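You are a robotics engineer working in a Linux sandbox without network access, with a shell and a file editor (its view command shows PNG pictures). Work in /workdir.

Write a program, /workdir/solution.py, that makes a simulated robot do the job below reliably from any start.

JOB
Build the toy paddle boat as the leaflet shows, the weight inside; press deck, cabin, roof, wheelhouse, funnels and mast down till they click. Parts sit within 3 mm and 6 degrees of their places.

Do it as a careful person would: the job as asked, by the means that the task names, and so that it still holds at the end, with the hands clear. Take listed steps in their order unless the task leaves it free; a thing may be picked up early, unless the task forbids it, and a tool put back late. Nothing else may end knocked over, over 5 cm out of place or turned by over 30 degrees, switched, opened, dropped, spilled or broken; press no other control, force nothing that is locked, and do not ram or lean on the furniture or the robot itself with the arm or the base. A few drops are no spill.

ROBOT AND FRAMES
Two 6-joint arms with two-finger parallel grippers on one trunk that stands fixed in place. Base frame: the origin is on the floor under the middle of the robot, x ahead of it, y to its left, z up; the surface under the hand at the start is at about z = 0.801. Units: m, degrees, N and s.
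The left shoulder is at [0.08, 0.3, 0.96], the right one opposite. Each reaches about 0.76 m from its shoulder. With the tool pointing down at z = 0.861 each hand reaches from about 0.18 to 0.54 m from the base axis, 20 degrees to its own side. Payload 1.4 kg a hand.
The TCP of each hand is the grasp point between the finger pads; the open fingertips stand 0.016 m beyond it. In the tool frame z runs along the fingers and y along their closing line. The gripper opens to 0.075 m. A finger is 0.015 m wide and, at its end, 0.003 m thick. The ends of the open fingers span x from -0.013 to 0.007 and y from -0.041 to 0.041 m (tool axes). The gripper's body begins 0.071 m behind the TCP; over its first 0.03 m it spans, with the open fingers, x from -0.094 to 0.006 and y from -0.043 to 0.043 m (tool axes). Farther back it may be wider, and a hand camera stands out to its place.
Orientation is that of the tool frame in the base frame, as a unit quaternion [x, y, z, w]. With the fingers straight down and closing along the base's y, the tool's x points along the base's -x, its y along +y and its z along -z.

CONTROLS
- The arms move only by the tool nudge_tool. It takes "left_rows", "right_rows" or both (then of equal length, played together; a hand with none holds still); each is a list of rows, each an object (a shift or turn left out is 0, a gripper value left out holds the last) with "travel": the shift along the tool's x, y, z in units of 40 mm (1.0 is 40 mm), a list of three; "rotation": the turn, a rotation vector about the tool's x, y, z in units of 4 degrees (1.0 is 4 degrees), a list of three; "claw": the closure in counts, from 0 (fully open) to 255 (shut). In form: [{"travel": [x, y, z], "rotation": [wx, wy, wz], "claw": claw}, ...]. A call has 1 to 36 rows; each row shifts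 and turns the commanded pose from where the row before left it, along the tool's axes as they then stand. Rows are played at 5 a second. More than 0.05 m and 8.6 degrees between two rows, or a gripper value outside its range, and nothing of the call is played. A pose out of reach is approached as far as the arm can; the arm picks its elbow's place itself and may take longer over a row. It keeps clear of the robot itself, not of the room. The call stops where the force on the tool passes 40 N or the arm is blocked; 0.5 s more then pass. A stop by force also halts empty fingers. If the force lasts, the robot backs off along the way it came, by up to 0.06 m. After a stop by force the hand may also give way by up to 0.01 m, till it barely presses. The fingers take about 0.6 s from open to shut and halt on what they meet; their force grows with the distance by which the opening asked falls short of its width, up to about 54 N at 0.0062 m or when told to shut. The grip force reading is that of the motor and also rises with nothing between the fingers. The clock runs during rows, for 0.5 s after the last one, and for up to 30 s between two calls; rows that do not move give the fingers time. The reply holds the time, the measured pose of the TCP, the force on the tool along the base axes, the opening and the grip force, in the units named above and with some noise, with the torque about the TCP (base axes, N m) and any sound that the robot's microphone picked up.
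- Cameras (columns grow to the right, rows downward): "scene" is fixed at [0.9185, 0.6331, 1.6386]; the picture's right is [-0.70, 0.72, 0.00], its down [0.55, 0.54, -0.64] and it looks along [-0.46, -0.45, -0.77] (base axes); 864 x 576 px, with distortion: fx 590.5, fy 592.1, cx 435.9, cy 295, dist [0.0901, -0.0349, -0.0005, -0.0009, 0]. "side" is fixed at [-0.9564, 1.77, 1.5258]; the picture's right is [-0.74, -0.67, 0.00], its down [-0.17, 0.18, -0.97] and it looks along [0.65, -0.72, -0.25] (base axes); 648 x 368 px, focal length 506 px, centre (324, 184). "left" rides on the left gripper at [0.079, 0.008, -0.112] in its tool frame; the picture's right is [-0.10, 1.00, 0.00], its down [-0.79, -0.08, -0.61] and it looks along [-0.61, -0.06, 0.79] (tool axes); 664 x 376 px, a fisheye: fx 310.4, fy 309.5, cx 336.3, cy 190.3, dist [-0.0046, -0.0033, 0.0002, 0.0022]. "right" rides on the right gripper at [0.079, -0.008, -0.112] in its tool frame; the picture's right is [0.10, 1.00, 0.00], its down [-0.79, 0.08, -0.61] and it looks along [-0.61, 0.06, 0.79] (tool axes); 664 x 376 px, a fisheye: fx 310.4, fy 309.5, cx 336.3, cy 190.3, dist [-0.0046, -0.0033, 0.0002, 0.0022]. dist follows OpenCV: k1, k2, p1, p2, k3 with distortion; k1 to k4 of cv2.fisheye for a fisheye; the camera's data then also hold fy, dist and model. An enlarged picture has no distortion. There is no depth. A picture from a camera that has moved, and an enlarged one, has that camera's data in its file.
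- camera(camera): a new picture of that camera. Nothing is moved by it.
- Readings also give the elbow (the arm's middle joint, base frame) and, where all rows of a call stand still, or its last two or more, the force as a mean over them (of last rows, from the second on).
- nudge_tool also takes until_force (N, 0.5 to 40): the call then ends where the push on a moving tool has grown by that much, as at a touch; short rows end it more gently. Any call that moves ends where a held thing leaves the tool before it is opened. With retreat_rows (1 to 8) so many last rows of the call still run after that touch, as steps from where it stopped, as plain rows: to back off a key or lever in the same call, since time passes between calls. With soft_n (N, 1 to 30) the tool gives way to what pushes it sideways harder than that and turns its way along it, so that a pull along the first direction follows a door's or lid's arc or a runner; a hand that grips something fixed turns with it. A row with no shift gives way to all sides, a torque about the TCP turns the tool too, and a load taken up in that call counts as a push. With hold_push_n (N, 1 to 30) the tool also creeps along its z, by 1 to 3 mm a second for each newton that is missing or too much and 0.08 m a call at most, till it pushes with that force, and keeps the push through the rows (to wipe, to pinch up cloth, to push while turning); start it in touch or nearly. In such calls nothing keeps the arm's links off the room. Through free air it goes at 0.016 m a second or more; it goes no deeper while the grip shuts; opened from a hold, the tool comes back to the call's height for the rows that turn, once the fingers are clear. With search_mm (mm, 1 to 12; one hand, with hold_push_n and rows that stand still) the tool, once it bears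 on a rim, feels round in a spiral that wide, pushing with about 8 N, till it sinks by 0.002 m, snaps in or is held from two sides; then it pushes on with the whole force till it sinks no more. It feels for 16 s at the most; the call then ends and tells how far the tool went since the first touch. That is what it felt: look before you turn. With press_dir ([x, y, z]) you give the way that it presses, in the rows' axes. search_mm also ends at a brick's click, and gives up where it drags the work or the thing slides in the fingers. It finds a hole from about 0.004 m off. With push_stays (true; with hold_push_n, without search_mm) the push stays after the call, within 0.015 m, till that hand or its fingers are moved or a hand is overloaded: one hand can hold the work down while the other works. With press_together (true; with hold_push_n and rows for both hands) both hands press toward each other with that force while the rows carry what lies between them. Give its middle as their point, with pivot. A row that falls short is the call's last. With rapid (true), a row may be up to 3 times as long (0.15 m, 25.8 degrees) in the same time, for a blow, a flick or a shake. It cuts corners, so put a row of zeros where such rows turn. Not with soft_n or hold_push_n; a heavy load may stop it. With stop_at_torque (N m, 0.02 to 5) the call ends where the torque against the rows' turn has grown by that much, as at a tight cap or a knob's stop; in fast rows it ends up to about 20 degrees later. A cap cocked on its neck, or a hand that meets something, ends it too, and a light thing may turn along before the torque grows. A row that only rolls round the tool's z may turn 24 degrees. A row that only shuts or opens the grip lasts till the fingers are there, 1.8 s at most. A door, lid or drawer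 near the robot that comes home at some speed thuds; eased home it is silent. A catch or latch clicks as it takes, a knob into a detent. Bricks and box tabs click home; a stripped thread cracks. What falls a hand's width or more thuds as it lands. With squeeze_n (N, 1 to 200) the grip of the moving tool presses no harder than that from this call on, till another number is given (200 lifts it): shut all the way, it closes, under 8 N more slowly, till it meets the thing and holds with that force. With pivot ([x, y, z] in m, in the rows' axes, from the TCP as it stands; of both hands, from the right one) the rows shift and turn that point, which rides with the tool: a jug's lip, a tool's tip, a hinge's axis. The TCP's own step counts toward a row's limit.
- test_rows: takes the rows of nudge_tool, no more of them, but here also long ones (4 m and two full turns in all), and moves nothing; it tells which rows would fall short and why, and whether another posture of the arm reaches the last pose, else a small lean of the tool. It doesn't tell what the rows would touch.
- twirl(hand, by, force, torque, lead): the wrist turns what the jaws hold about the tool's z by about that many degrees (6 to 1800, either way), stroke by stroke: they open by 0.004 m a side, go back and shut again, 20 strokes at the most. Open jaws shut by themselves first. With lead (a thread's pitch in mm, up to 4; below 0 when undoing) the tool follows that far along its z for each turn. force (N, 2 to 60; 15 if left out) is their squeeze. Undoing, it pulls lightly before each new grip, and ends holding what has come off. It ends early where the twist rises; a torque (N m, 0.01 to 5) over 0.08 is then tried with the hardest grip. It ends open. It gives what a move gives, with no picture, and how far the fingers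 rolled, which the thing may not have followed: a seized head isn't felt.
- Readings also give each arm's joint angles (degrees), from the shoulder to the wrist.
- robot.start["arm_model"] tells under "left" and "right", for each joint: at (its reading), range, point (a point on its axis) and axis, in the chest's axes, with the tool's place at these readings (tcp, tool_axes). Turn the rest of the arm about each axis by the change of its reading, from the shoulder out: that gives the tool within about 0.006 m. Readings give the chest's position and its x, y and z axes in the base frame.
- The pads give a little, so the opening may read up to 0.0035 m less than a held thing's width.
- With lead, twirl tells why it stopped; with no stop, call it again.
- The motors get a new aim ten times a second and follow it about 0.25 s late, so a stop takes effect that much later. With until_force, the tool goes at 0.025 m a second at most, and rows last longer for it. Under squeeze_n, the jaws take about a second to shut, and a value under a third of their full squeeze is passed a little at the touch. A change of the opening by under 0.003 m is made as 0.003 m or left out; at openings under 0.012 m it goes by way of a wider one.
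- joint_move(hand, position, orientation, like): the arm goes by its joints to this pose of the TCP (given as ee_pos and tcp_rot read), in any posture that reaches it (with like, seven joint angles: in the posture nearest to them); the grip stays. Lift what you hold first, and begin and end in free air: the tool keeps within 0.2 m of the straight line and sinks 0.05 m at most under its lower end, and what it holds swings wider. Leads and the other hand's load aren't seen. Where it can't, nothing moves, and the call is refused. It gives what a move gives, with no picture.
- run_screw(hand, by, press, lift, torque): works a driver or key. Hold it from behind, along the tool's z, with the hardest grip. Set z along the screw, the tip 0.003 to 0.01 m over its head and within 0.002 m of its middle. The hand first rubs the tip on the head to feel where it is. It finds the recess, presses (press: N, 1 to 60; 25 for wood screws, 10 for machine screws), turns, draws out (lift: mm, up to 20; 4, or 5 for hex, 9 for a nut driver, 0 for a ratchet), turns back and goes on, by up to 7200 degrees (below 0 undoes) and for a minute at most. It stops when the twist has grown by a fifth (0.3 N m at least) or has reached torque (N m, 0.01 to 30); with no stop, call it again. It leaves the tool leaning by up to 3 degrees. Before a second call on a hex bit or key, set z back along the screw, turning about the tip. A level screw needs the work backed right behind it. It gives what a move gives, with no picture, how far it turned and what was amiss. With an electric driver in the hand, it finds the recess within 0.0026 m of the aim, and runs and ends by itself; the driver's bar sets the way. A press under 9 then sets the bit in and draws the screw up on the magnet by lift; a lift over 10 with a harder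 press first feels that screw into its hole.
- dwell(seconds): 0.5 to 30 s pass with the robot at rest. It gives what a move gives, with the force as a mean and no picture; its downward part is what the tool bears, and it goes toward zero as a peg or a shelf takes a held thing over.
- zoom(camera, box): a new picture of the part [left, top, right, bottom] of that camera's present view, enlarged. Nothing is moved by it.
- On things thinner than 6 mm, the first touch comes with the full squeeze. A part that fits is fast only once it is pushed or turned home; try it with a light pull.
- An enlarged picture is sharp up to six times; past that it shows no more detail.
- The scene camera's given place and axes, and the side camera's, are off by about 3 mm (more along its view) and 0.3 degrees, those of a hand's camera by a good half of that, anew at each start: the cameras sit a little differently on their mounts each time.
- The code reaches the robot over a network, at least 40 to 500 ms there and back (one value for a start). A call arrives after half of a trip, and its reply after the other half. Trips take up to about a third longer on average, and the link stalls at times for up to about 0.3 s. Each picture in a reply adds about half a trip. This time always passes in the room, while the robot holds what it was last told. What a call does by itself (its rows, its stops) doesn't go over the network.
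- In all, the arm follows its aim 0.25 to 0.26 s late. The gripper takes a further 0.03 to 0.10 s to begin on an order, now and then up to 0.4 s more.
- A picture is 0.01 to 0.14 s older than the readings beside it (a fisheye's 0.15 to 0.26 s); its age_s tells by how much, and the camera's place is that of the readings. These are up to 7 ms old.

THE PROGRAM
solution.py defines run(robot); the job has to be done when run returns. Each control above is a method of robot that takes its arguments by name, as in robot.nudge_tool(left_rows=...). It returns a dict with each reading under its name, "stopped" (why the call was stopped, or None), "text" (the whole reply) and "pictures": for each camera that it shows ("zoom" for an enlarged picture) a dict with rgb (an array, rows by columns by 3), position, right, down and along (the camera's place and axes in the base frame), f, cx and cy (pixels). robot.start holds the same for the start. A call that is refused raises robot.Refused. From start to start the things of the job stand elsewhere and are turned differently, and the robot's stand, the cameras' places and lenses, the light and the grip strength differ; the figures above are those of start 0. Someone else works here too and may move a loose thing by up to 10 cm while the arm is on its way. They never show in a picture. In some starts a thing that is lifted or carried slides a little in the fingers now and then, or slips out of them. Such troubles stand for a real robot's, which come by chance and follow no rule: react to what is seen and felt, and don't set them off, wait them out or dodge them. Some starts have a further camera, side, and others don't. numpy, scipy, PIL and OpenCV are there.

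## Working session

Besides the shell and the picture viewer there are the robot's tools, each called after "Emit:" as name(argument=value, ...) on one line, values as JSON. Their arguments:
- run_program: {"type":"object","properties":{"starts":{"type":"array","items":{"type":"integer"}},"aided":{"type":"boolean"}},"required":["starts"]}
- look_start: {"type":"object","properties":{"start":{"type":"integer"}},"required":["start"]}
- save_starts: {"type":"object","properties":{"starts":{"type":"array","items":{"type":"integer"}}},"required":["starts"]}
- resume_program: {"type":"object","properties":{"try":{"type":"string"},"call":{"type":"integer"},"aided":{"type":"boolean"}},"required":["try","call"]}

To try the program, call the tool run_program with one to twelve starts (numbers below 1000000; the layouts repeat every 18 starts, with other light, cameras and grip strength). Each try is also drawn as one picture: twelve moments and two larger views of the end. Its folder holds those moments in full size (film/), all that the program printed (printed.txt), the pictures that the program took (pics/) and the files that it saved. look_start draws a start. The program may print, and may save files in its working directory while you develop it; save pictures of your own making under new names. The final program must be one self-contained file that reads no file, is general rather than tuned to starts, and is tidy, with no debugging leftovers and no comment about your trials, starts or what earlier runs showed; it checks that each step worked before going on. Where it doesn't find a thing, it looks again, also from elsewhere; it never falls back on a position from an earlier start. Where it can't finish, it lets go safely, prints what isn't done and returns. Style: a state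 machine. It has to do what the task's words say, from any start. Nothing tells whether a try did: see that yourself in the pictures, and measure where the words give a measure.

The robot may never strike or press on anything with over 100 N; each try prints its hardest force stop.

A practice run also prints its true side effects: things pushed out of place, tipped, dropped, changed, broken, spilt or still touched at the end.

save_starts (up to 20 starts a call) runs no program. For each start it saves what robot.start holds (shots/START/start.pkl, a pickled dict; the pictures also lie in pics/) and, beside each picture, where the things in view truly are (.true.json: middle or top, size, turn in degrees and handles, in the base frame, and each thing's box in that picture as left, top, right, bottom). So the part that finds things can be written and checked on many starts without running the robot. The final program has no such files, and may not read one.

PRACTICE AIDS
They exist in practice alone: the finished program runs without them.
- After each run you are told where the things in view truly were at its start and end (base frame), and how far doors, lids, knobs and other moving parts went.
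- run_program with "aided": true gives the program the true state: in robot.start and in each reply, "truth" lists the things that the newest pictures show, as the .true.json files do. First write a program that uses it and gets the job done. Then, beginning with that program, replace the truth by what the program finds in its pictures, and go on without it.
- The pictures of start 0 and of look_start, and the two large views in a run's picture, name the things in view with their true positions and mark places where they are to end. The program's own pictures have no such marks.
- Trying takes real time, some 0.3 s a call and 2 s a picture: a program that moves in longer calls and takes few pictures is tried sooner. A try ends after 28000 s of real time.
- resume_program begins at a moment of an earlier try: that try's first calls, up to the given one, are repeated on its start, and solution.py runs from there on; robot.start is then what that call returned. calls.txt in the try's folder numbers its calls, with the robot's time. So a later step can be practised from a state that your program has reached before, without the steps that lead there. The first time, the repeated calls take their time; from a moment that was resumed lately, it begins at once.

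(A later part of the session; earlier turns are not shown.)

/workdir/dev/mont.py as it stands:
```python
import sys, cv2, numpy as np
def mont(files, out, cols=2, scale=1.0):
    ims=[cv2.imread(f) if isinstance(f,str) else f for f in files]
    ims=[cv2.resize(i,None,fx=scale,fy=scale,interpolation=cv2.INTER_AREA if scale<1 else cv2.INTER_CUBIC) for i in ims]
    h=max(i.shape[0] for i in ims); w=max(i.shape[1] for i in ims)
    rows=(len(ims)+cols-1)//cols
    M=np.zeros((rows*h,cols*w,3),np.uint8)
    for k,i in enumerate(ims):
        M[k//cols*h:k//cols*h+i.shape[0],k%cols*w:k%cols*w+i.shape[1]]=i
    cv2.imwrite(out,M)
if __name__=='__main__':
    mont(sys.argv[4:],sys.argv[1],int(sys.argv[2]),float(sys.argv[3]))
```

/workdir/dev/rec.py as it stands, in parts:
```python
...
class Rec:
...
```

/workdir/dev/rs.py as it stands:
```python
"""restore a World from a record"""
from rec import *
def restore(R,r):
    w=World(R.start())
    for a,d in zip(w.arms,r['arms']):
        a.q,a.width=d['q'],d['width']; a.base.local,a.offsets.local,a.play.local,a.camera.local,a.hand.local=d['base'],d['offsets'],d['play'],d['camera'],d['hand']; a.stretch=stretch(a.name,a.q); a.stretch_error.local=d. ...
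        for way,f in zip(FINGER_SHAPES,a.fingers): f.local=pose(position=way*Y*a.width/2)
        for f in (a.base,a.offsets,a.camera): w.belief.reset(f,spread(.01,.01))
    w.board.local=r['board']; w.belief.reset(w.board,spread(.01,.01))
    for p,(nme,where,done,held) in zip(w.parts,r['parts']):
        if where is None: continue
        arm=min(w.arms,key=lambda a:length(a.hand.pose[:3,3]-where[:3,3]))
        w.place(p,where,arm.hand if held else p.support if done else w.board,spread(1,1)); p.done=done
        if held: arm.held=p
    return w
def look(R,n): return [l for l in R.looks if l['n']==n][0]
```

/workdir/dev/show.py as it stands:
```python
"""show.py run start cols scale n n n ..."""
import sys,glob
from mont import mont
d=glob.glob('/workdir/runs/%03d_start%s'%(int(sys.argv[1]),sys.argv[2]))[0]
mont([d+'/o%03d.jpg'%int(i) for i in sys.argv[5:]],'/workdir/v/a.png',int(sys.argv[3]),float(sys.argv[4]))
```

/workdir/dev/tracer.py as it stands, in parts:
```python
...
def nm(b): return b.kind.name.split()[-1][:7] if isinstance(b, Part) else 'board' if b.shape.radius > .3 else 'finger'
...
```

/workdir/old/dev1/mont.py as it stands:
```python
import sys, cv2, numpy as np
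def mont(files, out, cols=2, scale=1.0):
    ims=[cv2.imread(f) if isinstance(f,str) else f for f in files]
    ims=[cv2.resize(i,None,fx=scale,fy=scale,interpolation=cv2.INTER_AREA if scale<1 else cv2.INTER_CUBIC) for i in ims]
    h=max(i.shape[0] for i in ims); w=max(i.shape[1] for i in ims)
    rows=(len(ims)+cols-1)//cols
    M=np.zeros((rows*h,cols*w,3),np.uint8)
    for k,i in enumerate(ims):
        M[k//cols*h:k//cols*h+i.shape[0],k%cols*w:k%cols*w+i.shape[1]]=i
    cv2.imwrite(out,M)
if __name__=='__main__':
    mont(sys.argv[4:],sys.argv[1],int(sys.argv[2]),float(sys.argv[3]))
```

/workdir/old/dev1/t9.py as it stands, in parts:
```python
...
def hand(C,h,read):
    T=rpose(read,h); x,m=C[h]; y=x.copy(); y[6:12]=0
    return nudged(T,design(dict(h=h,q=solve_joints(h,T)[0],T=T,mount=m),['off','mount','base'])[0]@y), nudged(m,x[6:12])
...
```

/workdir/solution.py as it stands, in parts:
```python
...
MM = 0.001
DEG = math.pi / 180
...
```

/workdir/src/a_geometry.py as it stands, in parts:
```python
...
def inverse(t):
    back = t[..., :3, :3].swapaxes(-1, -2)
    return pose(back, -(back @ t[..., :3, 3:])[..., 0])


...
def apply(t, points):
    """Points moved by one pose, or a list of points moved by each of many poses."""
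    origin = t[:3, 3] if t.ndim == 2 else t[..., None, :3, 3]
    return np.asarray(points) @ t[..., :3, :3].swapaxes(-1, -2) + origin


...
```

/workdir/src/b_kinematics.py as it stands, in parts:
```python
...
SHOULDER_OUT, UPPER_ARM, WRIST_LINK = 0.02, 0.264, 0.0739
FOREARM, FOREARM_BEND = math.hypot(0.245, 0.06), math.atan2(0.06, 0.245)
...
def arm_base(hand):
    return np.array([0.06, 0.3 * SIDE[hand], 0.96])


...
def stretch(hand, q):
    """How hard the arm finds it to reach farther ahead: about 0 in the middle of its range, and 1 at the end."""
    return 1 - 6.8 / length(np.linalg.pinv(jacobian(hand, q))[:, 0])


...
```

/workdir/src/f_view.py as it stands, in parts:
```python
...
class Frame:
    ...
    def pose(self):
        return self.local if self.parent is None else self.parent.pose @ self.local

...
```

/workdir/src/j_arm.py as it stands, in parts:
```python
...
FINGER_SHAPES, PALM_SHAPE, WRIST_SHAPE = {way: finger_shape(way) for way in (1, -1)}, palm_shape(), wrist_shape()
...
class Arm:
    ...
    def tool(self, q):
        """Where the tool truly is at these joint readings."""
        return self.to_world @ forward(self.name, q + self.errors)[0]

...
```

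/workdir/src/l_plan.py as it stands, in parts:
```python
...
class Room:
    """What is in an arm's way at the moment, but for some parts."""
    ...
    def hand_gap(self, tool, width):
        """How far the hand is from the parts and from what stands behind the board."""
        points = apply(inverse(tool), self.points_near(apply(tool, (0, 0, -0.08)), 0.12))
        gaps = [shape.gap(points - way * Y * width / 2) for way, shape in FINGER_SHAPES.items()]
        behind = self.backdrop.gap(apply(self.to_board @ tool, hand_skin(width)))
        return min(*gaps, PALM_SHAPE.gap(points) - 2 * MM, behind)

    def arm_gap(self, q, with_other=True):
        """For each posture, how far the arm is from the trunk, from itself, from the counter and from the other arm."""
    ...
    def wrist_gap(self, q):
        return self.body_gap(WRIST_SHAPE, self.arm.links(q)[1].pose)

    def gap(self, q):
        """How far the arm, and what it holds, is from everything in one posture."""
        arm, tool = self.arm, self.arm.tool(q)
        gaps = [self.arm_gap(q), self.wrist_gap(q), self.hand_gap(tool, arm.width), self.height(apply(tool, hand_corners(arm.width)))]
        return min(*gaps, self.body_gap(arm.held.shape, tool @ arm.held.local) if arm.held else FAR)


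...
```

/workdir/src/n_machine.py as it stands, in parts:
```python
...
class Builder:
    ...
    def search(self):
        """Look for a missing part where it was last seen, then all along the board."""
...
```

```bash
cd /workdir; dev/lg 21 6 "FIT flag" " aim |opening|CHOOSE" | sed -E 's/look.*(flag [0-9./]+).*/\1/' | head -64
```

```text
 867 c482 p147 FIT flag
 871 c483 p147 travel left [-47.5 47.6 37.3 60.2 -13.5 -26.5] shortfall 0.0
 881 c487 p149 flag 0.80/88
 881 c487 p149 in hand [-2.1 -0.2 2 0.6 0.1 -1.1]
 885 c488 p149 move left 9 miss [-1.6 0 -0.8 0 0.1 0.2] trim [0 0 0 0 0 0.] F [-0.1 0.1 0.4]
 887 c489 p149 move left 3 miss [ 0.5 -0.3 2 -0 0 -0.1] trim [ 1.8 0.1 0.6 0 -0.1 -0.2] F [ 0.5 -0.2 0 ]
 887 c491 p151 flag 0.79/81
 889 c492 p151 move left 2 miss [ 0.8 -0.2 -3.7 0.4 0.2 -0.1] trim [ 1.2 0.3 -1 0 -0.1 -0.1] F [ 1 -1.9 1 ]
 890 c493 p151 move left 2 miss [ 0.9 -1.3 -2.1 -0 0 -0.1] trim [ 1.6 0.7 2.1 -0.3 -0.2 0 ] F [ 5 -4.8 2.3]
 890 c495 p153 flag 0.83/81
 890 c495 p153 above [ 2.6 -0.3 0.1 -0.1 0.1 0.3]
 890 c495 p153 AGAIN [ 2.6 -0.3 0.1 -0.1 0.1 0.3]
 893 c496 p153 move left 4 miss [-5.4 1.7 5.6 -0.3 -0.4 0 ] trim [0 0 5 0 0 0.] F [-0.6 1.5 -0.2]
 893 c496 p153 in hand [-2.1 -0.1 2.1 0.2 -0.1 -1.2]
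 895 c497 p153 move left 5 miss [-0.9 0.4 5.7 0.1 0 0.1] trim [0 0 5 0 0 0.] F [-3.6 3.4 -1.9]
 897 c498 p153 move left 3 miss [ 1.4 -0.6 -3.2 0.6 0.4 0.2] trim [ 0.2 -0.5 0.5 -0.1 -0 -0.1] F [ 1.2 -1.2 0 ]
 897 c500 p155 flag 0.83/84
 899 c501 p155 move left 2 miss [ 1.1 -1.3 -2.4 0.2 -0.2 -0.3] trim [ 1.4 0.3 3.4 -0.5 -0.4 -0.2] F [ 2.6 -1.7 0 ]
 900 c502 p155 move left 2 miss [ 2.2 1.3 -0.8 -0.2 0.2 0 ] trim [ 2.5 1.6 5.2 -0.7 -0.3 -0.1] F [ 0.9 -1.4 0.8]
 900 c504 p157 flag 0.82/84
 900 c504 p157 above [ 3.7 1.8 2.2 -0.3 0.2 0.3]
 900 c504 p157 AGAIN [ 3.7 1.8 2.2 -0.3 0.2 0.3]
 903 c505 p157 move left 4 miss [-4.9 -0.1 1.4 -0.8 -0.7 -0.1] trim [0 0 5 0 0 0.] F [ 4.4 -4.4 1.3]
 903 c505 p157 in hand [-2.4 -0.1 2.5 -0.4 -0.2 -1.4]
 905 c506 p157 move left 5 miss [-2.9 -0.5 4.6 -0 -0 -0.1] trim [0 0 5 0 0 0.] F [ 2.4 -1.7 0.9]
 907 c507 p157 move left 3 miss [ 0.7 -0.3 -1.8 0.4 0.3 -0 ] trim [0.9 0.3 1.4 0 0 0.1] F [ 0.9 -1.2 0.2]
 907 c509 p159 flag 0.83/84
 909 c510 p159 move left 2 miss [ 0.2 -1.1 -0.4 0.1 0.1 -0.2] trim [ 1.7 0.7 3 -0.3 -0.3 0.1] F [ 3.5 -4.6 2 ]
 910 c511 p159 move left 2 miss [ 1.9 0.6 -1.1 0.2 0 0 ] trim [ 3.5 1.8 3.4 -0.3 -0.4 0.2] F [ 1.9 -1.3 0.1]
 910 c513 p161 flag 0.81/83
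 910 c513 p161 above [3.8 1.4 1.6 0.1 0.1 0.4]
 910 c513 p161 AGAIN [3.8 1.4 1.6 0.1 0.1 0.4]
 913 c514 p161 move left 4 miss [-4.1 -0.4 -0.8 -0.6 -0.6 0 ] trim [0 0 5 0 0 0.] F [ 0.7 -1.4 0 ]
 913 c514 p161 SETBACK the flag does not go onto its seat
 913 c514 p161 RECOVER flag
 916 c516 p161 move left 3 miss [-1.2 0.3 0.2 -1.7 -1.5 -0.2] trim [0 0 5 0 0 0.] F [ 2 -1.7 2 ]
 916 c516 p161 PLAN flag left cost 5.9 width 13 to mast [32.5 29.8] [12.9 29.4]
 916 c516 p161 FIT flag
 916 c516 p161 travel left [-44.8 50.3 32.6 60.5 -14.6 -29.1] shortfall 0.0
 919 c520 p163 flag 0.78/88
 919 c520 p163 in hand [ 0.3 -0 -0.5 0.7 0.4 -0.1]
 922 c521 p163 move left 5 miss [-0.4 0 -2.9 0.1 0.4 -0.1] trim [0 0 0 0 0 0.] F [-0.1 -0.2 0.5]
 924 c522 p163 move left 3 miss [ 0.2 -0.5 -3.7 0.3 0.4 -0.1] trim [ 1 0.1 2.5 -0.1 -0.3 0.1] F [ 1.7 -1.4 -0.5]
 924 c524 p165 flag 0.84/81
 926 c525 p165 move left 2 miss [ 0.3 -0.3 1.4 0 0 0 ] trim [ 2 0.8 5.6 -0.3 -0.6 0.2] F [ 3 -3.5 1 ]
 928 c526 p165 move left 2 miss [ 0.8 -0.2 -1.2 0.1 0.1 0.1] trim [ 2.2 1.1 4.6 -0.3 -0.6 0.2] F [ 1 -1.5 0.5]
 928 c528 p167 flag 0.83/81
 928 c528 p167 above [ 1.7 -0.2 1.6 -0.1 0.1 0.3]
 930 c529 p167 move left 5 miss [ 1.6 -1.2 7.1 -0.6 -0.5 0.1] trim [ 2.6 1.4 5.6 -0.3 -0.7 0.2] F [ 0.4 -1.4 2.4]
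 930 c529 p167 stir [ 1.6 -1.2 7.1] [ 0.4 -1.4 2.4]
 934 c530 p167 move left 10 miss [ 2.4 -1 7 -1.1 -0.9 0.2] trim [ 1.5 2.2 4.6 -0.3 -0.7 0.2] F [ 1.2 -1.3 3.2]
 934 c530 p167 stir [ 2.4 -1 7 ] [ 1.2 -1.3 3.2]
 936 c531 p167 move left 10 miss [ 0.7 -0.4 6.9 -1 -1.1 -0.1] trim [-0.2 2.9 3.6 -0.3 -0.7 0.2] F [ 1.1 -1.6 1.9]
 936 c531 p167 stir [ 0.7 -0.4 6.9] [ 1.1 -1.6 1.9]
 939 c532 p167 move left 10 miss [ 0.3 -0.4 6.9 -1.1 -1.2 -0.1] trim [-0.7 3.2 2.6 -0.3 -0.7 0.2] F [ 0.2 -1.3 3.2]
 939 c532 p167 AGAIN [ 0.6 -0.8 -0.3 -1.1 -1.2 -0.1]
 941 c533 p167 move left 5 miss [-8.1 1.9 7.4 -0.4 -0.5 -0.4] trim [0 0 5 0 0 0.] F [-0.6 1.9 0.1]
 941 c533 p167 in hand [ 0.2 0 -0.3 0.2 0.1 -0.2]
 944 c534 p167 move left 6 miss [-1.5 -0.2 5.5 -0.1 -0.2 -0 ] trim [0 0 5 0 0 0.] F [ 3.3 -3.5 1 ]
 945 c535 p167 move left 3 miss [ 1 0.3 -4.7 0.5 0.6 0.1] trim [0.5 0.5 0.2 0.1 0.1 0 ] F [ 1.4 -1 0.1]
 945 c537 p169 flag 0.85/85
 947 c538 p169 move left 2 miss [ 1.3 0.5 -1 0.5 0.2 0.1] trim [ 1.8 0.6 4.3 -0.3 -0.4 -0 ] F [-0.9 0.8 -1 ]
 949 c539 p169 move left 2 miss [ 2.2 -0.6 0.3 -0.2 -0.3 -0 ] trim [ 1.2 0.3 5.4 -0.8 -0.6 -0.1] F [ 0.9 -0.9 0.5]
 949 c541 p171 flag 0.81/85
```

```bash
cd /workdir; dev/lg 21 6 "FIT flag" " move | aim |opening|CHOOSE| look |in hand|stir|RECOVER|FIT|AGAIN" | cut -c1-120 | tail -42; sed -n 1,91p src/b_kinematics.py
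```

```text
1007 c587 p189 above [ 1.8 -0.8 0.1 0.1 0.2 0.2]
1020 c592 p189 SETBACK the flag does not go onto its seat
1024 c594 p189 PLAN flag left cost 9.1 width 13 to board [32.6 29.8] [12.9 29.4]
1024 c594 p189 SET_DOWN flag
1030 c595 p189 travel left [-55.9 36.3 86.8 17.9 5.3 5.7] shortfall 0.0
1033 c597 p189 amiss ['left']
1044 c603 p190 amiss ['left']
1044 c603 p190 amiss [('hull', (0.29)), ('flag', (0.2))]
1044 c603 p191 PLAN flag right cost 4.8 width 14 to mast [14.8 21.7] [29.8 29.8]
1044 c603 p191 FETCH flag
1051 c604 p191 travel right [ 17.2 22.4 108.3 51.3 14.4 -80.5] shortfall 0.0
1055 c606 p191 amiss [('hull', (0.18))]
1063 c611 p193 grasp miss [-0.7 -1.2 0.7 0.2 -0.4 0.1]
1066 c613 p193 travel right [ 9.4 33.1 70.2 77.1 22.3 -99.6] shortfall 0.0
1075 c617 p193 amiss ['left', 'right']
1081 c621 p195 amiss ['left', 'right']
1085 c625 p197 amiss ['right']
1085 c625 p199 above [ 0.4 -3.6 2 1 0.1 0.7]
1091 c630 p199 amiss ['right']
1095 c634 p201 amiss ['right']
1095 c634 p203 above [ 2.4 -2.3 2.7 -0.7 0.4 2.5]
1101 c639 p203 amiss ['right']
1105 c643 p207 above [-6.3 1.2 5 -0.2 -2.8 10.6]
1108 c644 p207 SETBACK the flag does not go onto its seat
1111 c646 p207 PLAN flag right cost 8.8 width 13 to board [16.3 15.1] [12.2 28.7]
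1111 c646 p207 SET_DOWN flag
1111 c646 p207 travel right [-28.7 18 118.4 41.9 13.6 -97.1] shortfall 0.0
1125 c654 p209 PLAN flag right cost 4.7 width 14 to mast [15.9 15.6] [29.8 29.8]
1125 c654 p209 FETCH flag
1125 c654 p209 travel right [-18.6 18.4 107.6 49.5 14 75.6] shortfall 0.0
1139 c661 p211 grasp miss [ 0.2 0.5 -0.1 0.1 -0.1 0.1]
1148 c664 p211 travel right [26.4 34.3 59.8 76 11 44.1] shortfall 0.0
1165 c676 p217 above [-0.4 0.5 2 -0.4 0.4 0.1]
1170 c678 p217 down [-0.7 0.5 1.9 -0.2 -0.2 -0.1]
1170 c678 p217 CHECK flag
1173 c682 p219 CHECKED flag False 0.82 [-0.8 0.9 -0.2 -0.9 -1.6 0.2] ('true', [([85.9, 1.1, 84 , 1 , 0 ])])
1173 c682 p219 INSPECT flag
1197 c689 p221 INSPECTED ring True ('true', [([-48.3, 0.1, 18 , 118 , 0 ])])
1197 c689 p221 INSPECTED wheel True ('true', [([-97.5, -2.5, 10 , 0 , 79 ])])
1197 c689 p221 INSPECTED flag True ('true', [([85.9, 1.1, 84 , 1 , 0 ])])
1197 c689 p221 FINISH flag
1206 c691 p221 cpu 90
from a_geometry import *  # build: drop


# ----------------------------------------------------------------------------
# Arm kinematics. Joints: yaw, shoulder, elbow, wrist pitch, wrist yaw, roll
# ----------------------------------------------------------------------------

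SIDE = {"left": 1, "right": -1}
SHOULDER_OUT, UPPER_ARM, WRIST_LINK = 0.02, 0.264, 0.0739
FOREARM, FOREARM_BEND = math.hypot(0.245, 0.06), math.atan2(0.06, 0.245)
FULL_STRETCH = UPPER_ARM + FOREARM - 0.004
WRIST_TO_TCP = np.array([0.044, 0.0, 0.1664])
FINGERS_DOWN = np.diag([-1.0, 1.0, -1.0])
JOINT_LOW = np.radians([-120, -88, 28, -88, -88, -118])
JOINT_HIGH = np.radians([120, 118, 164, 88, 88, 118])
JOINT_STIFFNESS = np.array([80, 85, 75, 10, 10, 10])
MOST_WIND_UP, FIRM_PUSH = 17 * DEG, 30


def arm_base(hand):
    return np.array([0.06, 0.3 * SIDE[hand], 0.96])


def axis_turns(axis, angles):
    """Rotation matrices about one of the base axes (0, 1 or 2)."""
    i, j = (axis + 1) % 3, (axis + 2) % 3
    result = np.zeros(np.shape(angles) + (3, 3))
    result[..., axis, axis] = 1
    result[..., i, i] = result[..., j, j] = np.cos(angles)
    result[..., j, i] = np.sin(angles)
    result[..., i, j] = -result[..., j, i]
    return result


def forward(hand, q):
    """Tool poses, and each joint's point and axis, for joint angles of shape (..., 6)."""
    q = np.asarray(q, float)
    yaw = axis_turns(2, q[..., 0])
    out, across = yaw[..., 0], yaw[..., 1]

    def link(angle):
        return out * np.sin(angle)[..., None] + Z * np.cos(angle)[..., None]

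    pitch = q[..., 1:4].sum(-1)
    shoulder = arm_base(hand) + SHOULDER_OUT * out
    elbow = shoulder + UPPER_ARM * link(q[..., 1])
    wrist = elbow + FOREARM * link(q[..., 1] + q[..., 2] - FOREARM_BEND)
    centre = wrist + WRIST_LINK * link(pitch)
    pitched = yaw @ axis_turns(1, pitch - math.pi)
    rotation = pitched @ axis_turns(0, q[..., 4]) @ axis_turns(2, q[..., 5]) @ FINGERS_DOWN
    tool = pose(rotation, centre + rotation @ WRIST_TO_TCP)
    points = [shoulder - SHOULDER_OUT * out, shoulder, elbow, wrist, centre, centre]
    axes = [yaw[..., 2], across, across, across, pitched[..., 0], -rotation[..., 2]]
    return tool, np.stack(points, -2), np.stack(axes, -2)


def solve_joints(hand, tool, errors=np.zeros(6)):
    """Joint angles for tool poses, and their room to the nearest limit (below 0: out of reach)."""
    rotation = tool[..., :3, :3]
    centre = tool[..., :3, 3] - rotation @ WRIST_TO_TCP - arm_base(hand)
    yaw = np.arctan2(centre[..., 1], centre[..., 0])
    m = axis_turns(2, -yaw) @ rotation @ FINGERS_DOWN
    lean = np.arctan2(m[..., 0, 2], m[..., 2, 2])
    wrist_yaw = -np.arcsin(np.clip(m[..., 1, 2], -1, 1))
    roll = np.arctan2(m[..., 1, 0], m[..., 1, 1])
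    out = np.hypot(centre[..., 0], centre[..., 1]) - SHOULDER_OUT + WRIST_LINK * np.sin(lean)
    up = centre[..., 2] + WRIST_LINK * np.cos(lean)
    cosine = (out**2 + up**2 - UPPER_ARM**2 - FOREARM**2) / (2 * UPPER_ARM * FOREARM)
    bend = np.maximum(np.arccos(np.clip(cosine, -1, 1)), JOINT_LOW[2] + errors[2] - FOREARM_BEND)
    shoulder = np.arctan2(out, up) - np.arctan2(FOREARM * np.sin(bend), UPPER_ARM + FOREARM * np.cos(bend))
    elbow = bend + FOREARM_BEND
    q = np.stack([yaw, shoulder, elbow, lean + math.pi - shoulder - elbow, wrist_yaw, roll], -1) - errors
    room = np.minimum(q - JOINT_LOW, JOINT_HIGH - q).min(-1)
    return q, np.minimum(room, (FULL_STRETCH - np.hypot(out, up)) / 0.1)


def jacobian(hand, q):
    """The tool's shift and turn (base axes) for a small turn of each joint."""
    tool, points, axes = forward(hand, q)
    return np.vstack([np.cross(axes, tool[:3, 3] - points).T, axes.T])


def stretch(hand, q):
    """How hard the arm finds it to reach farther ahead: about 0 in the middle of its range, and 1 at the end."""
    return 1 - 6.8 / length(np.linalg.pinv(jacobian(hand, q))[:, 0])


def wind_up(hand, q):
    """By how much each joint's command has to lead the joint for the tool to press straight down with one newton."""
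    tool, points, axes = forward(hand, q)
    return -np.cross(axes, tool[..., None, :3, 3] - points)[..., 2] / JOINT_STIFFNESS
```

```bash
cd /workdir; cat > dev/stats.py <<'E'
"""stats.py RUNGLOB: per part, tries at the mouth"""
import re,glob,sys,collections,numpy as np
D=collections.defaultdict(list)
for f in sorted(glob.glob('/workdir/runs/%s_*/out.txt'%sys.argv[1])):
    cur=None
    for l in open(f):
        m=re.search(r' FIT (\w+)',l)
        if m: name=m.group(1)
        m=re.search(r'travel \w+ \[(.*?)\]',l)
        if m: elbow=float(m.group(1).split()[2])
        m=re.search(r' above \[(.*?)\]',l)
        if m: v=np.array(m.group(1).split(),float); cur=[np.hypot(*v[:2]),v[2],0,0,elbow]
        if ' stir ' in l and cur: cur[2]+=1
        if (' AGAIN ' in l or ' down ' in l) and cur: cur[3]=' down ' in l; D[name].append(cur); cur=None
for n,r in D.items():
    r=np.array(r,float); print('%8s n %d ok %d stirred %d (ok %d) miss %.1f/%.1f  z %.1f..%.1f'%(n,len(r),r[:,3].sum(),(r[:,2]>0).sum(),r[r[:,2]>0,3].sum(),*np.percentile(r[:,0],[50,90]),r[:,1].min(),r[:,1].max()),' '.join('%.1f/%d%s@%d'%(x[0],x[2],'+' if x[3] else '-',x[4]) for x in r if x[2] or not x[3]))
E
python dev/stats.py '02[01]'
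```

```text
  weight n 30 ok 19 stirred 16 (ok 5) miss 1.1/1.9  z -1.1..7.6 0.3/1+@51 1.7/3-@45 2.3/3-@45 0.7/3-@45 1.1/3-@46 1.6/3-@46 1.5/3-@46 1.1/3-@47 1.0/3-@47 1.4/3-@47 1.7/1+@68 1.1/3+@58 0.4/1+@51 2.2/3-@77 0.1/1+@63 2.2/3-@49
    deck n 29 ok 17 stirred 19 (ok 7) miss 0.9/1.7  z 0.5..8.4 0.2/1+@42 0.8/3-@40 1.1/3-@40 2.1/3-@40 0.4/1+@68 1.1/1+@44 0.5/1+@58 1.2/3+@54 0.9/3-@75 1.0/3-@75 0.6/3-@75 0.1/3-@76 0.3/3-@76 0.4/3-@76 0.5/3-@77 0.9/3-@77 0.4/3-@77 1.0/3+@77 2.3/2+@33
    ring n 20 ok 17 stirred 5 (ok 2) miss 1.0/1.8  z -1.1..8.8 0.8/3-@31 2.1/3-@31 0.2/1+@47 1.7/3-@43 1.6/1+@64
   wheel n 19 ok 19 stirred 2 (ok 2) miss 0.9/1.5  z -5.2..4.5 0.8/2+@65 1.3/1+@39
   cabin n 17 ok 17 stirred 2 (ok 2) miss 1.2/1.9  z 0.9..5.4 1.3/1+@55 1.2/1+@40
    roof n 17 ok 17 stirred 3 (ok 3) miss 0.9/1.6  z -0.8..7.0 0.9/1+@53 1.3/1+@62 0.4/2+@39
 wheelho n 17 ok 17 stirred 1 (ok 1) miss 1.1/1.4  z -0.8..5.9 1.3/1+@59
  funnel n 34 ok 34 stirred 20 (ok 20) miss 0.8/1.5  z 1.6..5.7 1.5/2+@35 0.2/2+@112 0.7/2+@99 0.6/1+@123 1.2/1+@76 0.8/1+@91 1.1/3+@107 1.4/3+@101 0.8/1+@70 0.8/2+@96 2.0/1+@109 0.8/1+@98 0.4/1+@86 2.4/1+@94 1.3/1+@88 1.1/1+@56 1.2/1+@67 1.0/1+@84 0.1/1+@92 0.8/3+@87
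    mast n 18 ok 17 stirred 8 (ok 7) miss 1.0/1.6  z 0.4..6.1 2.1/2+@49 0.4/1+@70 1.3/1+@86 1.1/1+@76 1.7/1+@45 1.2/3-@35 0.9/1+@35 1.3/1+@71
    flag n 31 ok 17 stirred 10 (ok 7) miss 1.4/3.7  z -3.2..8.5 2.6/0-@63 0.3/1+@133 0.1/1+@68 0.6/1+@79 2.6/0-@67 1.5/2+@47 0.4/1+@35 0.6/1+@56 0.5/1+@53 2.6/0-@37 4.1/0-@37 4.0/0-@37 1.7/3-@32 3.5/0-@32 3.7/0-@32 2.1/3-@30 3.5/0-@30 2.0/3-@30 3.6/0-@70 3.3/0-@70 6.4/0-@70
```

```bash
cd /workdir; dev/lg 21 6 "p189 PLAN" " move | aim |opening|CHOOSE" | cut -c1-170 | head -44; cd dev; python show.py 21 6 3 0.65 189 190 191 192 194 195 198 199 207
```

```text
(no output)
```

View /workdir/v/a.png

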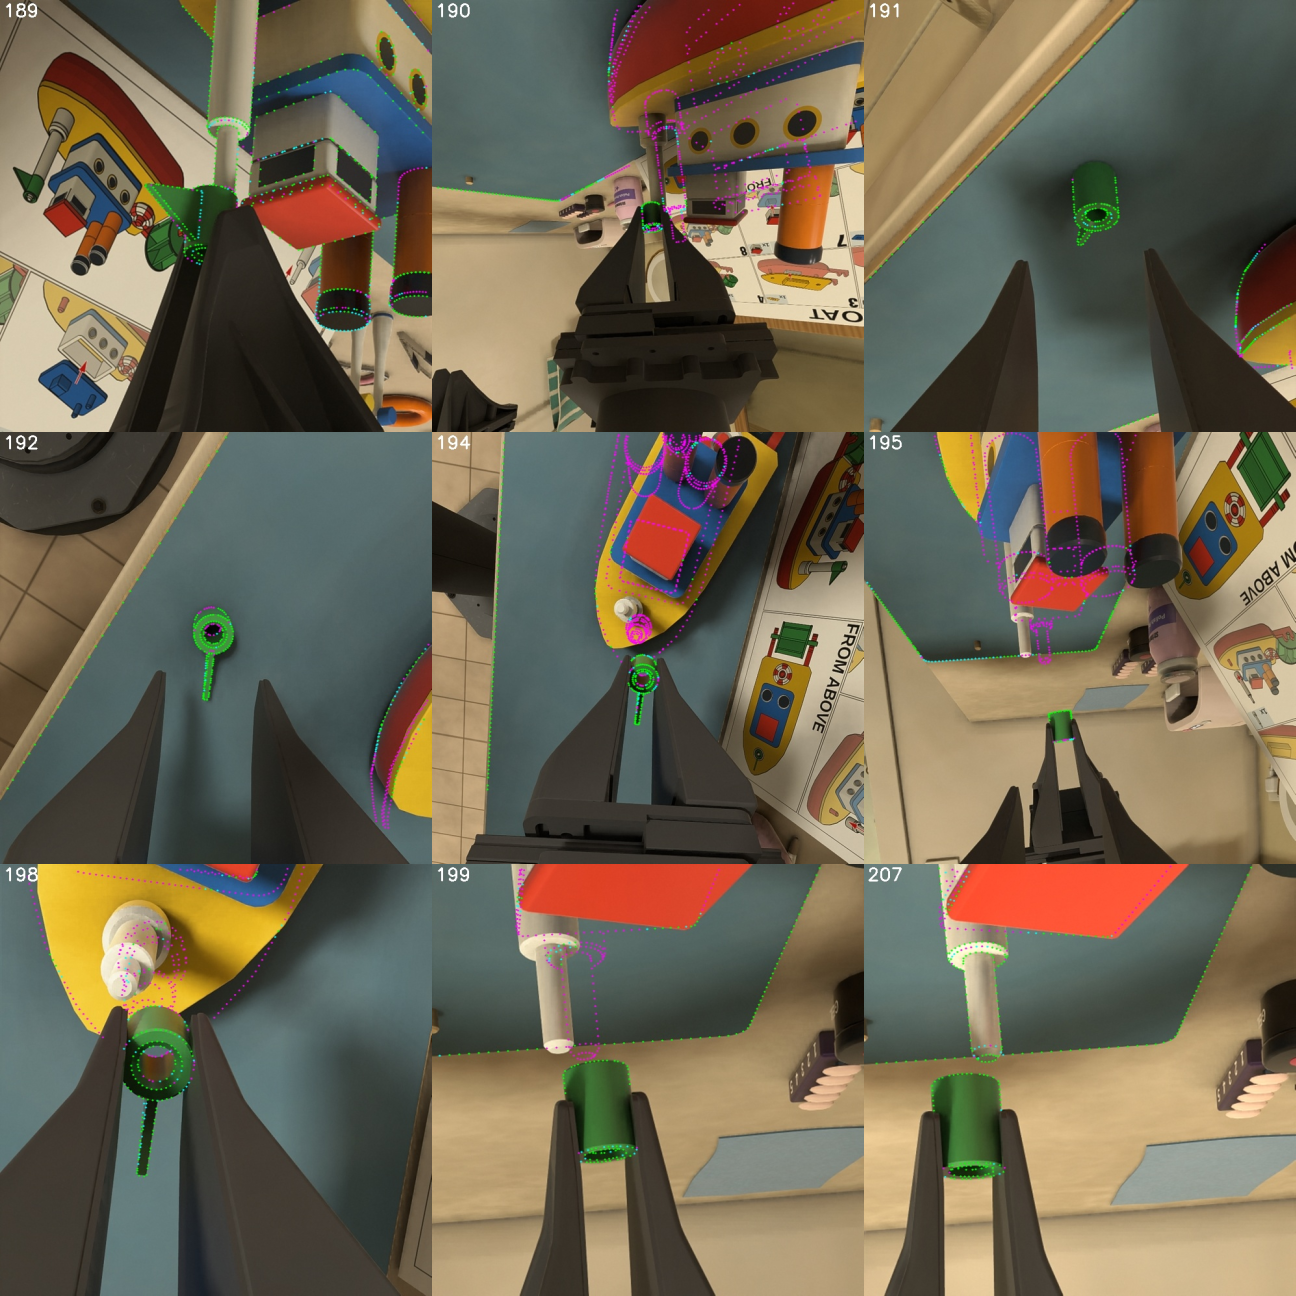

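```bash
cd /workdir; sed -n '/c587 p189/,/c604/p' runs/021_start6/out.txt | sed -E 's/ +/ /g' | cut -c1-190; cd dev; cat > /tmp/t.py <<'E'
from rs import *
R=Rec(21,6)
for l in R.looks:
    if l['n']>145: t=l['truth']['boat hull']; print(l['n'],t['centre'],t['yaw'],end='; ')
l=look(R,190); l0=look(R,189); l['parts'][:-1]=l0['parts'][:-1]
w=restore(R,l); a=w.arms[0]; room=Room(w,a)
print(); print(room.arm_gap(a.q),room.wrist_gap(a.q),room.hand_gap(a.hand.pose,a.width))
for p in w.parts:
    s=apply(inverse(a.hand.pose)@p.pose,p.shape.skin); print(nm(p),PALM_SHAPE.gap(s)/MM,s.mean(0)/MM)
E
cp /tmp/t.py t0.py; timeout 100 python t0.py
```

```text
1007 c587 p189 look board 0.78/52 wheelho 0.78/48 mast 0.90/127 flag 0.84/84 deck 0.71/0 cabin 0.49/0 roof 0.78/0 funnel 0.55/0 funnel 0.60/0
1007 c587 p189 above [ 1.8 -0.8 0.1 0.1 0.2 0.2]
1010 c588 p189 move left 5 miss [ 4.6 -0.4 6.9 -0.8 -0.7 0.3] trim [ 3.5 2. 4.8 -0.6 -0.7 0.3] F [ 1.2 -0.2 2.6]
1010 c588 p189 stir [ 4.6 -0.4 6.9] [ 1.2 -0.2 2.6]
1013 c589 p189 move left 10 miss [ 2.4 -0.5 6.9 -1. -1. 0.1] trim [ 0.2 2.3 3.8 -0.6 -0.7 0.3] F [ 0.5 -1.2 2. ]
1013 c589 p189 stir [ 2.4 -0.5 6.9] [ 0.5 -1.2 2. ]
1016 c590 p189 move left 10 miss [ 0.4 -0.4 6.9 -1.1 -1.2 0.2] trim [-1.4 2.6 2.8 -0.6 -0.7 0.3] F [ 0.7 -0.8 2.5]
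1016 c590 p189 stir [ 0.4 -0.4 6.9] [ 0.7 -0.8 2.5]
1019 c591 p189 move left 10 miss [ 0.2 -0.5 6.8 -1.4 -1.3 0.1] trim [-1.7 2.9 1.8 -0.6 -0.7 0.3] F [ 0.9 -1.7 2.4]
1019 c591 p189 AGAIN [ 0.6 -1. -0.4 -1.4 -1.3 0.1]
1020 c592 p189 move left 5 miss [-11.7 0.3 5.3 -0.2 -0.3 -0.2] trim [0. 0. 5. 0. 0. 0.] F [-0.9 1.8 -0.3]
1020 c592 p189 SETBACK the flag does not go onto its seat
1020 c592 p189 RECOVER flag
1024 c594 p189 move left 4 miss [ 0.4 0.3 5.1 -2.3 -2.2 0.1] trim [0. 0. 5. 0. 0. 0.] F [-0.9 1.6 -1.3]
1024 c594 p189 CHOOSE flag
1024 c594 p189 PLAN flag left cost 9.1 width 13 to board [32.6 29.8] [12.9 29.4]
1024 c594 p189 SET_DOWN flag
1030 c595 p189 travel left [-55.9 36.3 86.8 17.9 5.3 5.7] shortfall 0.0
1033 c597 p189 amiss ['left']
1033 c597 p190 look board 0.57/72 hull 0.17/38 deck 0.03/32 cabin 0.03/69 roof 0.04/41 wheelho 0.07/87 mast 0.08/110 flag 0.59/35
1038 c598 p190 move left 15 miss [ 5.3 -0.8 2.4 -0.3 -0.6 0.1] trim [0. 0. 0. 0. 0. 0.] F [ 0.2 -0.2 0.2]
1040 c599 p190 move left 3 miss [0.1 1.7 0.7 0.3 0.2 0. ] trim [-1. 0.8 -2.3 0.2 0.4 -0.1] F [-0.7 1.9 1.3]
1041 c600 p190 move left 3 miss [ 0.7 -0.3 0.3 0.3 0.2 0. ] trim [-0.9 -0.5 -2.8 -0. 0.3 -0.1] F [-0.6 2.5 0.5]
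1042 c601 p190 opening 29.400000000000002 28.9
1044 c602 p190 move left 6 miss [ 1.7 -1.3 2.1 -0. -0.1 -0.3] trim [0. 0. 5. 0. 0. 0.] F [ 0. -0.2 0.1]
1044 c603 p190 amiss ['left']
1044 c603 p190 amiss [('hull', (0.29)), ('flag', (0.2))]
1044 c603 p191 look board 0.77/39 hull 0.44/56 deck 0.64/39 mast 0.02/7 flag 0.94/49
1044 c603 p191 CHOOSE flag
1044 c603 p191 PLAN flag right cost 4.8 width 14 to mast [14.8 21.7] [29.8 29.8]
1044 c603 p191 FETCH flag
1051 c604 p191 travel right [ 17.2 22.4 108.3 51.3 14.4 -80.5] shortfall 0.0
146 [0.441, -0.032, 0.834] -96.0; 147 [0.441, -0.032, 0.834] -96.0; 149 [0.441, -0.032, 0.834] -96.0; 151 [0.441, -0.032, 0.834] -96.0; 153 [0.441, -0.032, 0.834] -96.0; 155 [0.441, -0.032, 0.834] -96.0; 157 [0.441, -0.032, 0.834] -96.0; 159 [0.441, -0.032, 0.834] -96.0; 161 [0.441, -0.032, 0.834] -96.0; 163 [0.441, -0.032, 0.834] -96.0; 165 [0.441, -0.032, 0.834] -96.0; 167 [0.441, -0.032, 0.834] -96.0; 169 [0.441, -0.032, 0.834] -96.0; 171 [0.441, -0.032, 0.834] -96.0; 173 [0.441, -0.032, 0.834] -96.0; 175 [0.441, -0.032, 0.834] -96.0; 177 [0.441, -0.032, 0.834] -96.0; 179 [0.441, -0.032, 0.834] -96.0; 181 [0.441, -0.032, 0.834] -96.0; 183 [0.442, -0.032, 0.834] -96.0; 185 [0.442, -0.032, 0.834] -96.0; 187 [0.442, -0.032, 0.834] -96.0; 189 [0.442, -0.032, 0.834] -96.0; 190 [0.461, -0.045, 0.857] -104.0; 191 [0.478, -0.031, 0.834] -117.0; 192 [0.478, -0.031, 0.834] -117.0; 193 [0.478, -0.031, 0.834] -117.0; 195 [0.478, -0.031, 0.834] -117.0; 197 [0.478, -0.031, 0.834] -117.0; 199 [0.478, -0.031, 0.834] -117.0; 201 [0.478, -0.031, 0.834] -117.0; 203 [0.478, -0.031, 0.834] -117.0; 205 [0.478, -0.031, 0.834] -117.0; 207 [0.478, -0.031, 0.834] -117.0; 208 [0.478, -0.031, 0.834] -117.0; 209 [0.478, -0.031, 0.834] -117.0; 210 [0.478, -0.031, 0.834] -117.0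; 211 [0.478, -0.031, 0.834] -117.0; 213 [0.478, -0.031, 0.834] -117.0; 215 [0.478, -0.031, 0.834] -117.0; 217 [0.478, -0.031, 0.834] -117.0; 219 [0.478, -0.031, 0.834] -117.0; 220 [0.478, -0.031, 0.834] -117.0; 221 [0.478, -0.031, 0.834] -117.0; 
0.16074626099273204 0.02500000037252903 -0.003430653130635619
hull 25.00000037252903 [113.39  79.29   0.59]
weight 25.00000037252903 [96.46 62.13  2.88]
deck 25.00000037252903 [91.91 63.93 -0.88]
ring 25.00000037252903 [113.78 112.37 -31.14]
wheel 25.00000037252903 [139.92 150.37 -45.67]
cabin 25.00000037252903 [ 79.19  64.03 -12.28]
roof 25.00000037252903 [ 64.79  65.5  -25.36]
wheelho 24.750273674726486 [ 39.5   49.87 -31.27]
funnel 25.00000037252903 [ 47.17  95.26 -44.84]
funnel 25.00000037252903 [ 62.51  76.9  -63.37]
mast 25.00000037252903 [39.76 13.89  4.72]
flag 25.00000037252903 [-8.12 -1.21 15.83]
```

```bash
cd /workdir/dev; cat > t0.py <<'E'
from rs import *
R=Rec(21,6)
l=look(R,190); l0=look(R,189)
w=restore(R,l0); a=w.arms[0]; room=Room(w,a)
print(a.q/DEG,a.stretch,a.stretch_error.local/MM, (a.base.local[:3,3]-arm_base('left'))/MM, a.hand.pose[:3,3], w.board.pose[:3,3])
a.q=l['arms'][0]['q']
for k in range(2):
    print(a.q/DEG,a.stretch,a.tool(a.q)[:3,3],l['arms'][0]['hand'][:3,3], w.parts[10].pose[:3,3])
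    print(room.hand_gap(a.tool(a.q),a.width))
    a.stretch=stretch('left',a.q)
for l in R.looks[::6]: d=l['arms'][0]; print(l['n'],(d['q']/DEG).round(),'%.2f'%stretch('left',d['q']),d['stretch_error'][:3]/MM,(d['base'][:3,3]-arm_base('left'))/MM,(d['offsets']+d['play'])/DEG)
E
timeout 100 python t0.py
```

```text
[-44.89  50.62  38.5   56.17 -14.57 -29.47] 0.5373161810144236 [-27.82  -1.99   0.92   0.01   0.    -0.02] [14.66  1.93 -0.54] [ 0.43 -0.09  0.95] [ 0.43 -0.03  0.81]
[-54.64  32.58  83.71   8.43   8.87   4.48] 0.5373161810144236 [ 0.39 -0.14  0.92] [ 0.43 -0.13  0.92] [ 0.42 -0.1   0.85]
0.023000000372529028
[-54.64  32.58  83.71   8.43   8.87   4.48] -0.36378020672581 [ 0.42 -0.13  0.92] [ 0.43 -0.13  0.92] [ 0.42 -0.1   0.85]
0.004812094382941723
1 [-8.  9. 72. 82. -0.  0.] -0.08 [0. 0. 0.] [0. 0. 0.] [0. 0. 0. 0. 0. 0.]
8 [ 16.  37.  55.  80. -18. -54.] 0.37 [-16.52  -0.87   0.13] [17.67 -0.22 -1.15] [ 0.21 -0.51  0.9   7.66 -1.19 -0.14]
14 [-17.  41.  61.  54. -26. -92.] 0.36 [-26.25  -1.19   0.16] [17.67  1.73 -0.07] [-0.1  -0.13  0.73  8.35 -1.14  0.35]
20 [30.  8. 72. 83. -0. -0.] -0.15 [-28.3   -1.53   0.25] [17.18  2.14 -0.12] [ 0.23 -0.16  0.62  7.67 -1.04  0.64]
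27 [-44.  50.  50.  63. -11. -52.] 0.36 [-28.49  -1.53   0.27] [16.5   2.1   0.94] [-0.13 -0.06  1.3   7.56 -1.    0.8 ]
38 [ -4.  44.  64.  63. -14. -93.] 0.36 [-28.78  -1.6    0.31] [16.6   2.23  0.77] [-0.02 -0.07  0.88  7.71 -1.02  0.45]
48 [-44.  27.  94.  50.   1. -68.] -0.23 [-29.13  -1.84   0.42] [16.46  2.22  0.73] [ 0.23  0.14  1.1   7.36 -1.06  1.04]
58 [-11.  21.  96.  54.  -2. -87.] -0.05 [-29.34  -1.99   0.48] [16.38  2.27  0.94] [ 0.29  0.18  1.04  7.13 -0.92  0.86]
68 [-36.  47.  51.  73.   1. -61.] 0.39 [-29.59  -2.02   0.5 ] [16.33  2.29  0.83] [ 0.01 -0.05  1.26  7.47 -1.38  0.75]
78 [-37.  47.  50.  75.   3. -60.] 0.38 [-29.63  -2.03   0.5 ] [16.15  2.21  0.8 ] [ 0.01 -0.04  1.22  7.41 -1.31  0.71]
88 [-11.  30.  67.  71. -49. -57.] 0.27 [-29.76  -1.96   0.49] [15.98  2.22  0.23] [ 0.13 -0.11  0.99  7.38 -0.82  0.87]
98 [-45. -22. 123.  21.   1.  -1.] -0.23 [-29.03  -1.88   0.62] [15.74  2.26 -0.27] [-0.02 -0.39  1.5   7.4  -0.49  1.19]
108 [-36. -20. 119.  22. -13.  17.] -0.30 [-27.92  -1.65   0.67] [15.13  2.01 -0.51] [-0.31 -0.29  0.94  7.73 -0.2   1.27]
114 [-36. -20. 119.  22. -12.  17.] -0.30 [-27.91  -1.62   0.67] [15.13  2.03 -0.52] [-0.24 -0.2   0.89  7.67 -0.34  1.18]
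124 [ -2.  37.  60.  80. -60. -74.] 0.37 [-27.9   -1.65   0.66] [15.01  1.82 -0.73] [ 0.08 -0.07  0.72  7.29 -0.85  0.84]
132 [ -2.  33.  67.  80. -60. -75.] 0.27 [-27.88  -1.63   0.66] [15.02  1.79 -0.62] [ 0.12 -0.09  0.7   7.41 -0.8   0.62]
142 [-63.   3. 123. -10.  28.  18.] -0.50 [-26.94  -1.61   0.61] [14.45  1.87 -0.45] [-0.33 -0.08  1.06  8.13 -0.63  1.  ]
151 [-45.  49.  38.  57. -14. -28.] 0.53 [-27.05  -1.92   0.79] [14.54  1.92 -0.5 ] [-0.25  0.15  0.69  8.19 -0.99  0.76]
163 [-45.  50.  32.  61. -15. -29.] 0.64 [-27.38  -1.98   0.85] [14.6   1.93 -0.49] [-0.29  0.09  0.83  8.17 -1.08  0.7 ]
175 [-45.  50.  39.  55. -15. -29.] 0.52 [-27.56  -1.96   0.85] [14.62  1.92 -0.55] [-0.05  0.13  0.86  8.18 -1.2   0.64]
187 [-45.  53.  31.  61. -15. -30.] 0.67 [-27.82  -1.99   0.93] [14.66  1.92 -0.54] [-0.14  0.03  0.88  8.29 -1.3   0.63]
195 [-28.  22.  83.  29. -49. -45.] 0.06 [-20.54  -2.05   1.27] [12.94  2.09 -0.84] [ 0.4   0.03  0.56  7.74 -0.45  1.02]
207 [-28.  22.  83.  29. -49. -45.] 0.06 [-19.37  -2.06   1.26] [14.31 -8.42  0.78] [ 0.24  0.13  0.51  7.79 -0.09  1.15]
215 [-42. -13. 109.  25.  -9.  21.] -0.36 [-18.42  -2.07   1.24] [13.85 -4.61  1.97] [ 0.31  0.16  0.69  7.79 -0.67  1.  ]
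```

```bash
cd /workdir; cat src/a_geometry.py | sed -n 1,102p; grep -n "stretch\|to_world" src/*.py dev/tracer.py dev/rw.py dev/t35.py| grep -v "^src/j_arm"; cd dev; cat > t0.py <<'E'
from rs import *
Q=np.array([a['q'] for d in glob.glob('/workdir/runs/02[01]_*') for l in Rec(d).looks for a in l['arms']])
s0=np.array([stretch('left',q) for q in Q])
def st(q):
    yaw, upper, fore = q[..., 0], q[..., 1], q[..., 1] + q[..., 2] - FOREARM_BEND
    a,b=np.sin(fore)/UPPER_ARM,np.sin(upper)/FOREARM
    out=SHOULDER_OUT+UPPER_ARM*np.sin(upper)+FOREARM*np.sin(fore)+WRIST_LINK*np.sin(q[...,1:4].sum(-1))
    return 1-6.8/np.sqrt(2*(a*a+a*b+b*b)*(np.cos(yaw)/np.sin(fore-upper))**2+2*(np.sin(yaw)/out)**2)
d=st(Q)-s0; print(np.percentile(d,[0,1,5,50,95,99,100])); print((Q[np.argsort(d)[:60:10]]/DEG).round())
E
timeout 100 python t0.py
```

```text
import itertools
import math
from dataclasses import dataclass
from enum import Enum, auto
from functools import cache, cached_property

import cv2
import numpy as np
from scipy.spatial import ConvexHull, Delaunay
from scipy.spatial.transform import Rotation

cv2.setNumThreads(1)
TR = dict(calls=0); trace = true_place = trace_look = mmdeg = nm = lambda *a: None  # build: drop

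# ----------------------------------------------------------------------------
# Poses: 4 x 4 matrices, lengths in metres
# ----------------------------------------------------------------------------

MM = 0.001
DEG = math.pi / 180
X, Y, Z = np.eye(3)


def unit(v):
    v = np.asarray(v, float)
    return v / np.maximum(np.linalg.norm(v, axis=-1, keepdims=True), 1e-12)


def length(v):
    return float(np.linalg.norm(v))


def turn(vector):
    if np.ndim(vector) > 1:
        return Rotation.from_rotvec(vector).as_matrix()
    return cv2.Rodrigues(np.asarray(vector, float).reshape(3, 1))[0]


def turn_vector(rotation):
    return Rotation.from_matrix(rotation).as_rotvec()


def turn_between(a, b):
    """The smallest rotation that takes direction a to direction b."""
    axis = np.cross(a, b)
    if length(axis) < 1e-9:
        axis = 1e-9 * unit(np.cross(a, X if abs(a[0]) < 0.9 else Y))
    return turn(unit(axis) * math.atan2(length(axis), np.dot(a, b)))


def angle_between(a, b):
    return math.atan2(length(np.cross(a, b)), np.dot(a, b))


def wrap(angle):
    return (angle + math.pi) % (2 * math.pi) - math.pi


def pose(rotation=None, position=(0, 0, 0)):
    result = np.zeros(np.broadcast_shapes(np.shape(rotation)[:-2], np.shape(position)[:-1]) + (4, 4))
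    result[..., :3, :3] = np.eye(3) if rotation is None else rotation
    result[..., :3, 3] = position
    result[..., 3, 3] = 1
    return result


def inverse(t):
    back = t[..., :3, :3].swapaxes(-1, -2)
    return pose(back, -(back @ t[..., :3, 3:])[..., 0])


def shifted(t, offset):
    return pose(t[..., :3, :3], t[..., :3, 3] + offset)


def apply(t, points):
    """Points moved by one pose, or a list of points moved by each of many poses."""
    origin = t[:3, 3] if t.ndim == 2 else t[..., None, :3, 3]
    return np.asarray(points) @ t[..., :3, :3].swapaxes(-1, -2) + origin


def nudged(t, step):
    """The pose shifted by step[:3] and turned about its own origin by step[3:]."""
    return pose(turn(step[..., 3:]) @ t[..., :3, :3], t[..., :3, 3] + step[..., :3])


def difference(a, b):
    """The step for which nudged(b, step) is a."""
    return np.r_[a[:3, 3] - b[:3, 3], turn_vector(a[:3, :3] @ b[:3, :3].T)]


def heading(t):
    return math.atan2(t[1, 0], t[0, 0])


def skew(v):
    return np.array([[0, -v[2], v[1]], [v[2], 0, -v[0]], [-v[1], v[0], 0.0]])


def spread(shift, tilt):
    """A step, or the standard deviations of a pose, from millimetres and degrees (one number, or one an axis)."""
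    return np.r_[np.ones(3) * shift * MM, np.ones(3) * tilt * DEG]
src/b_kinematics.py:83:def stretch(hand, q):
src/d_shapes.py:135:    """Where the leaflet's foot runs beside the mat's edge, the two are hard to tell apart: a filler hides that stretch."""
dev/tracer.py:23:                     arms=[dict(q=a.q, hand=a.hand.pose, width=a.width, base=a.base.local, offsets=a.offsets.local, play=a.play.local, stretch_error=a.stretch_error.local, camera=a.camera.local) for a in world.arms], truth=dict(TR['truth'])), TR['log'])
dev/rw.py:14:        a.q,a.width=d['q'],d['width']; a.base.local,a.offsets.local,a.play.local,a.camera.local,a.hand.local=d['base'],d['offsets'],d['play'],d['camera'],d['hand']; a.stretch=stretch(a.name,a.q); a.stretch_error.local=d.get('stretch_error',np.zeros(6)); a.halt()
dev/t35.py:21:    print(l['n'],' '.join('%s %s'%(a.name[0],(difference(a.hand.pose,h)[:3]/MM).round(1)) for a,h in zip(w.arms,pre) if any(v.arm_name==a.name for v in V)),np.array([a.stretch_error.local[0]/MM for a in w.arms]).round(),agr(E)[:90])
[-1.17 -0.29 -0.11 -0.    0.05  0.11  0.23]
[[ 75.  39. 124. -79. -87.   1.]
 [ 71.  54.  80.  82. -69.  52.]
 [ 68.  40.  87.   3. -66. -36.]
 [-13. -14. 139.  47.  74.  82.]
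 [-21. -15. 119.  70.  62.  57.]
 [-30.  15.  95.  41. -55. -24.]]
```

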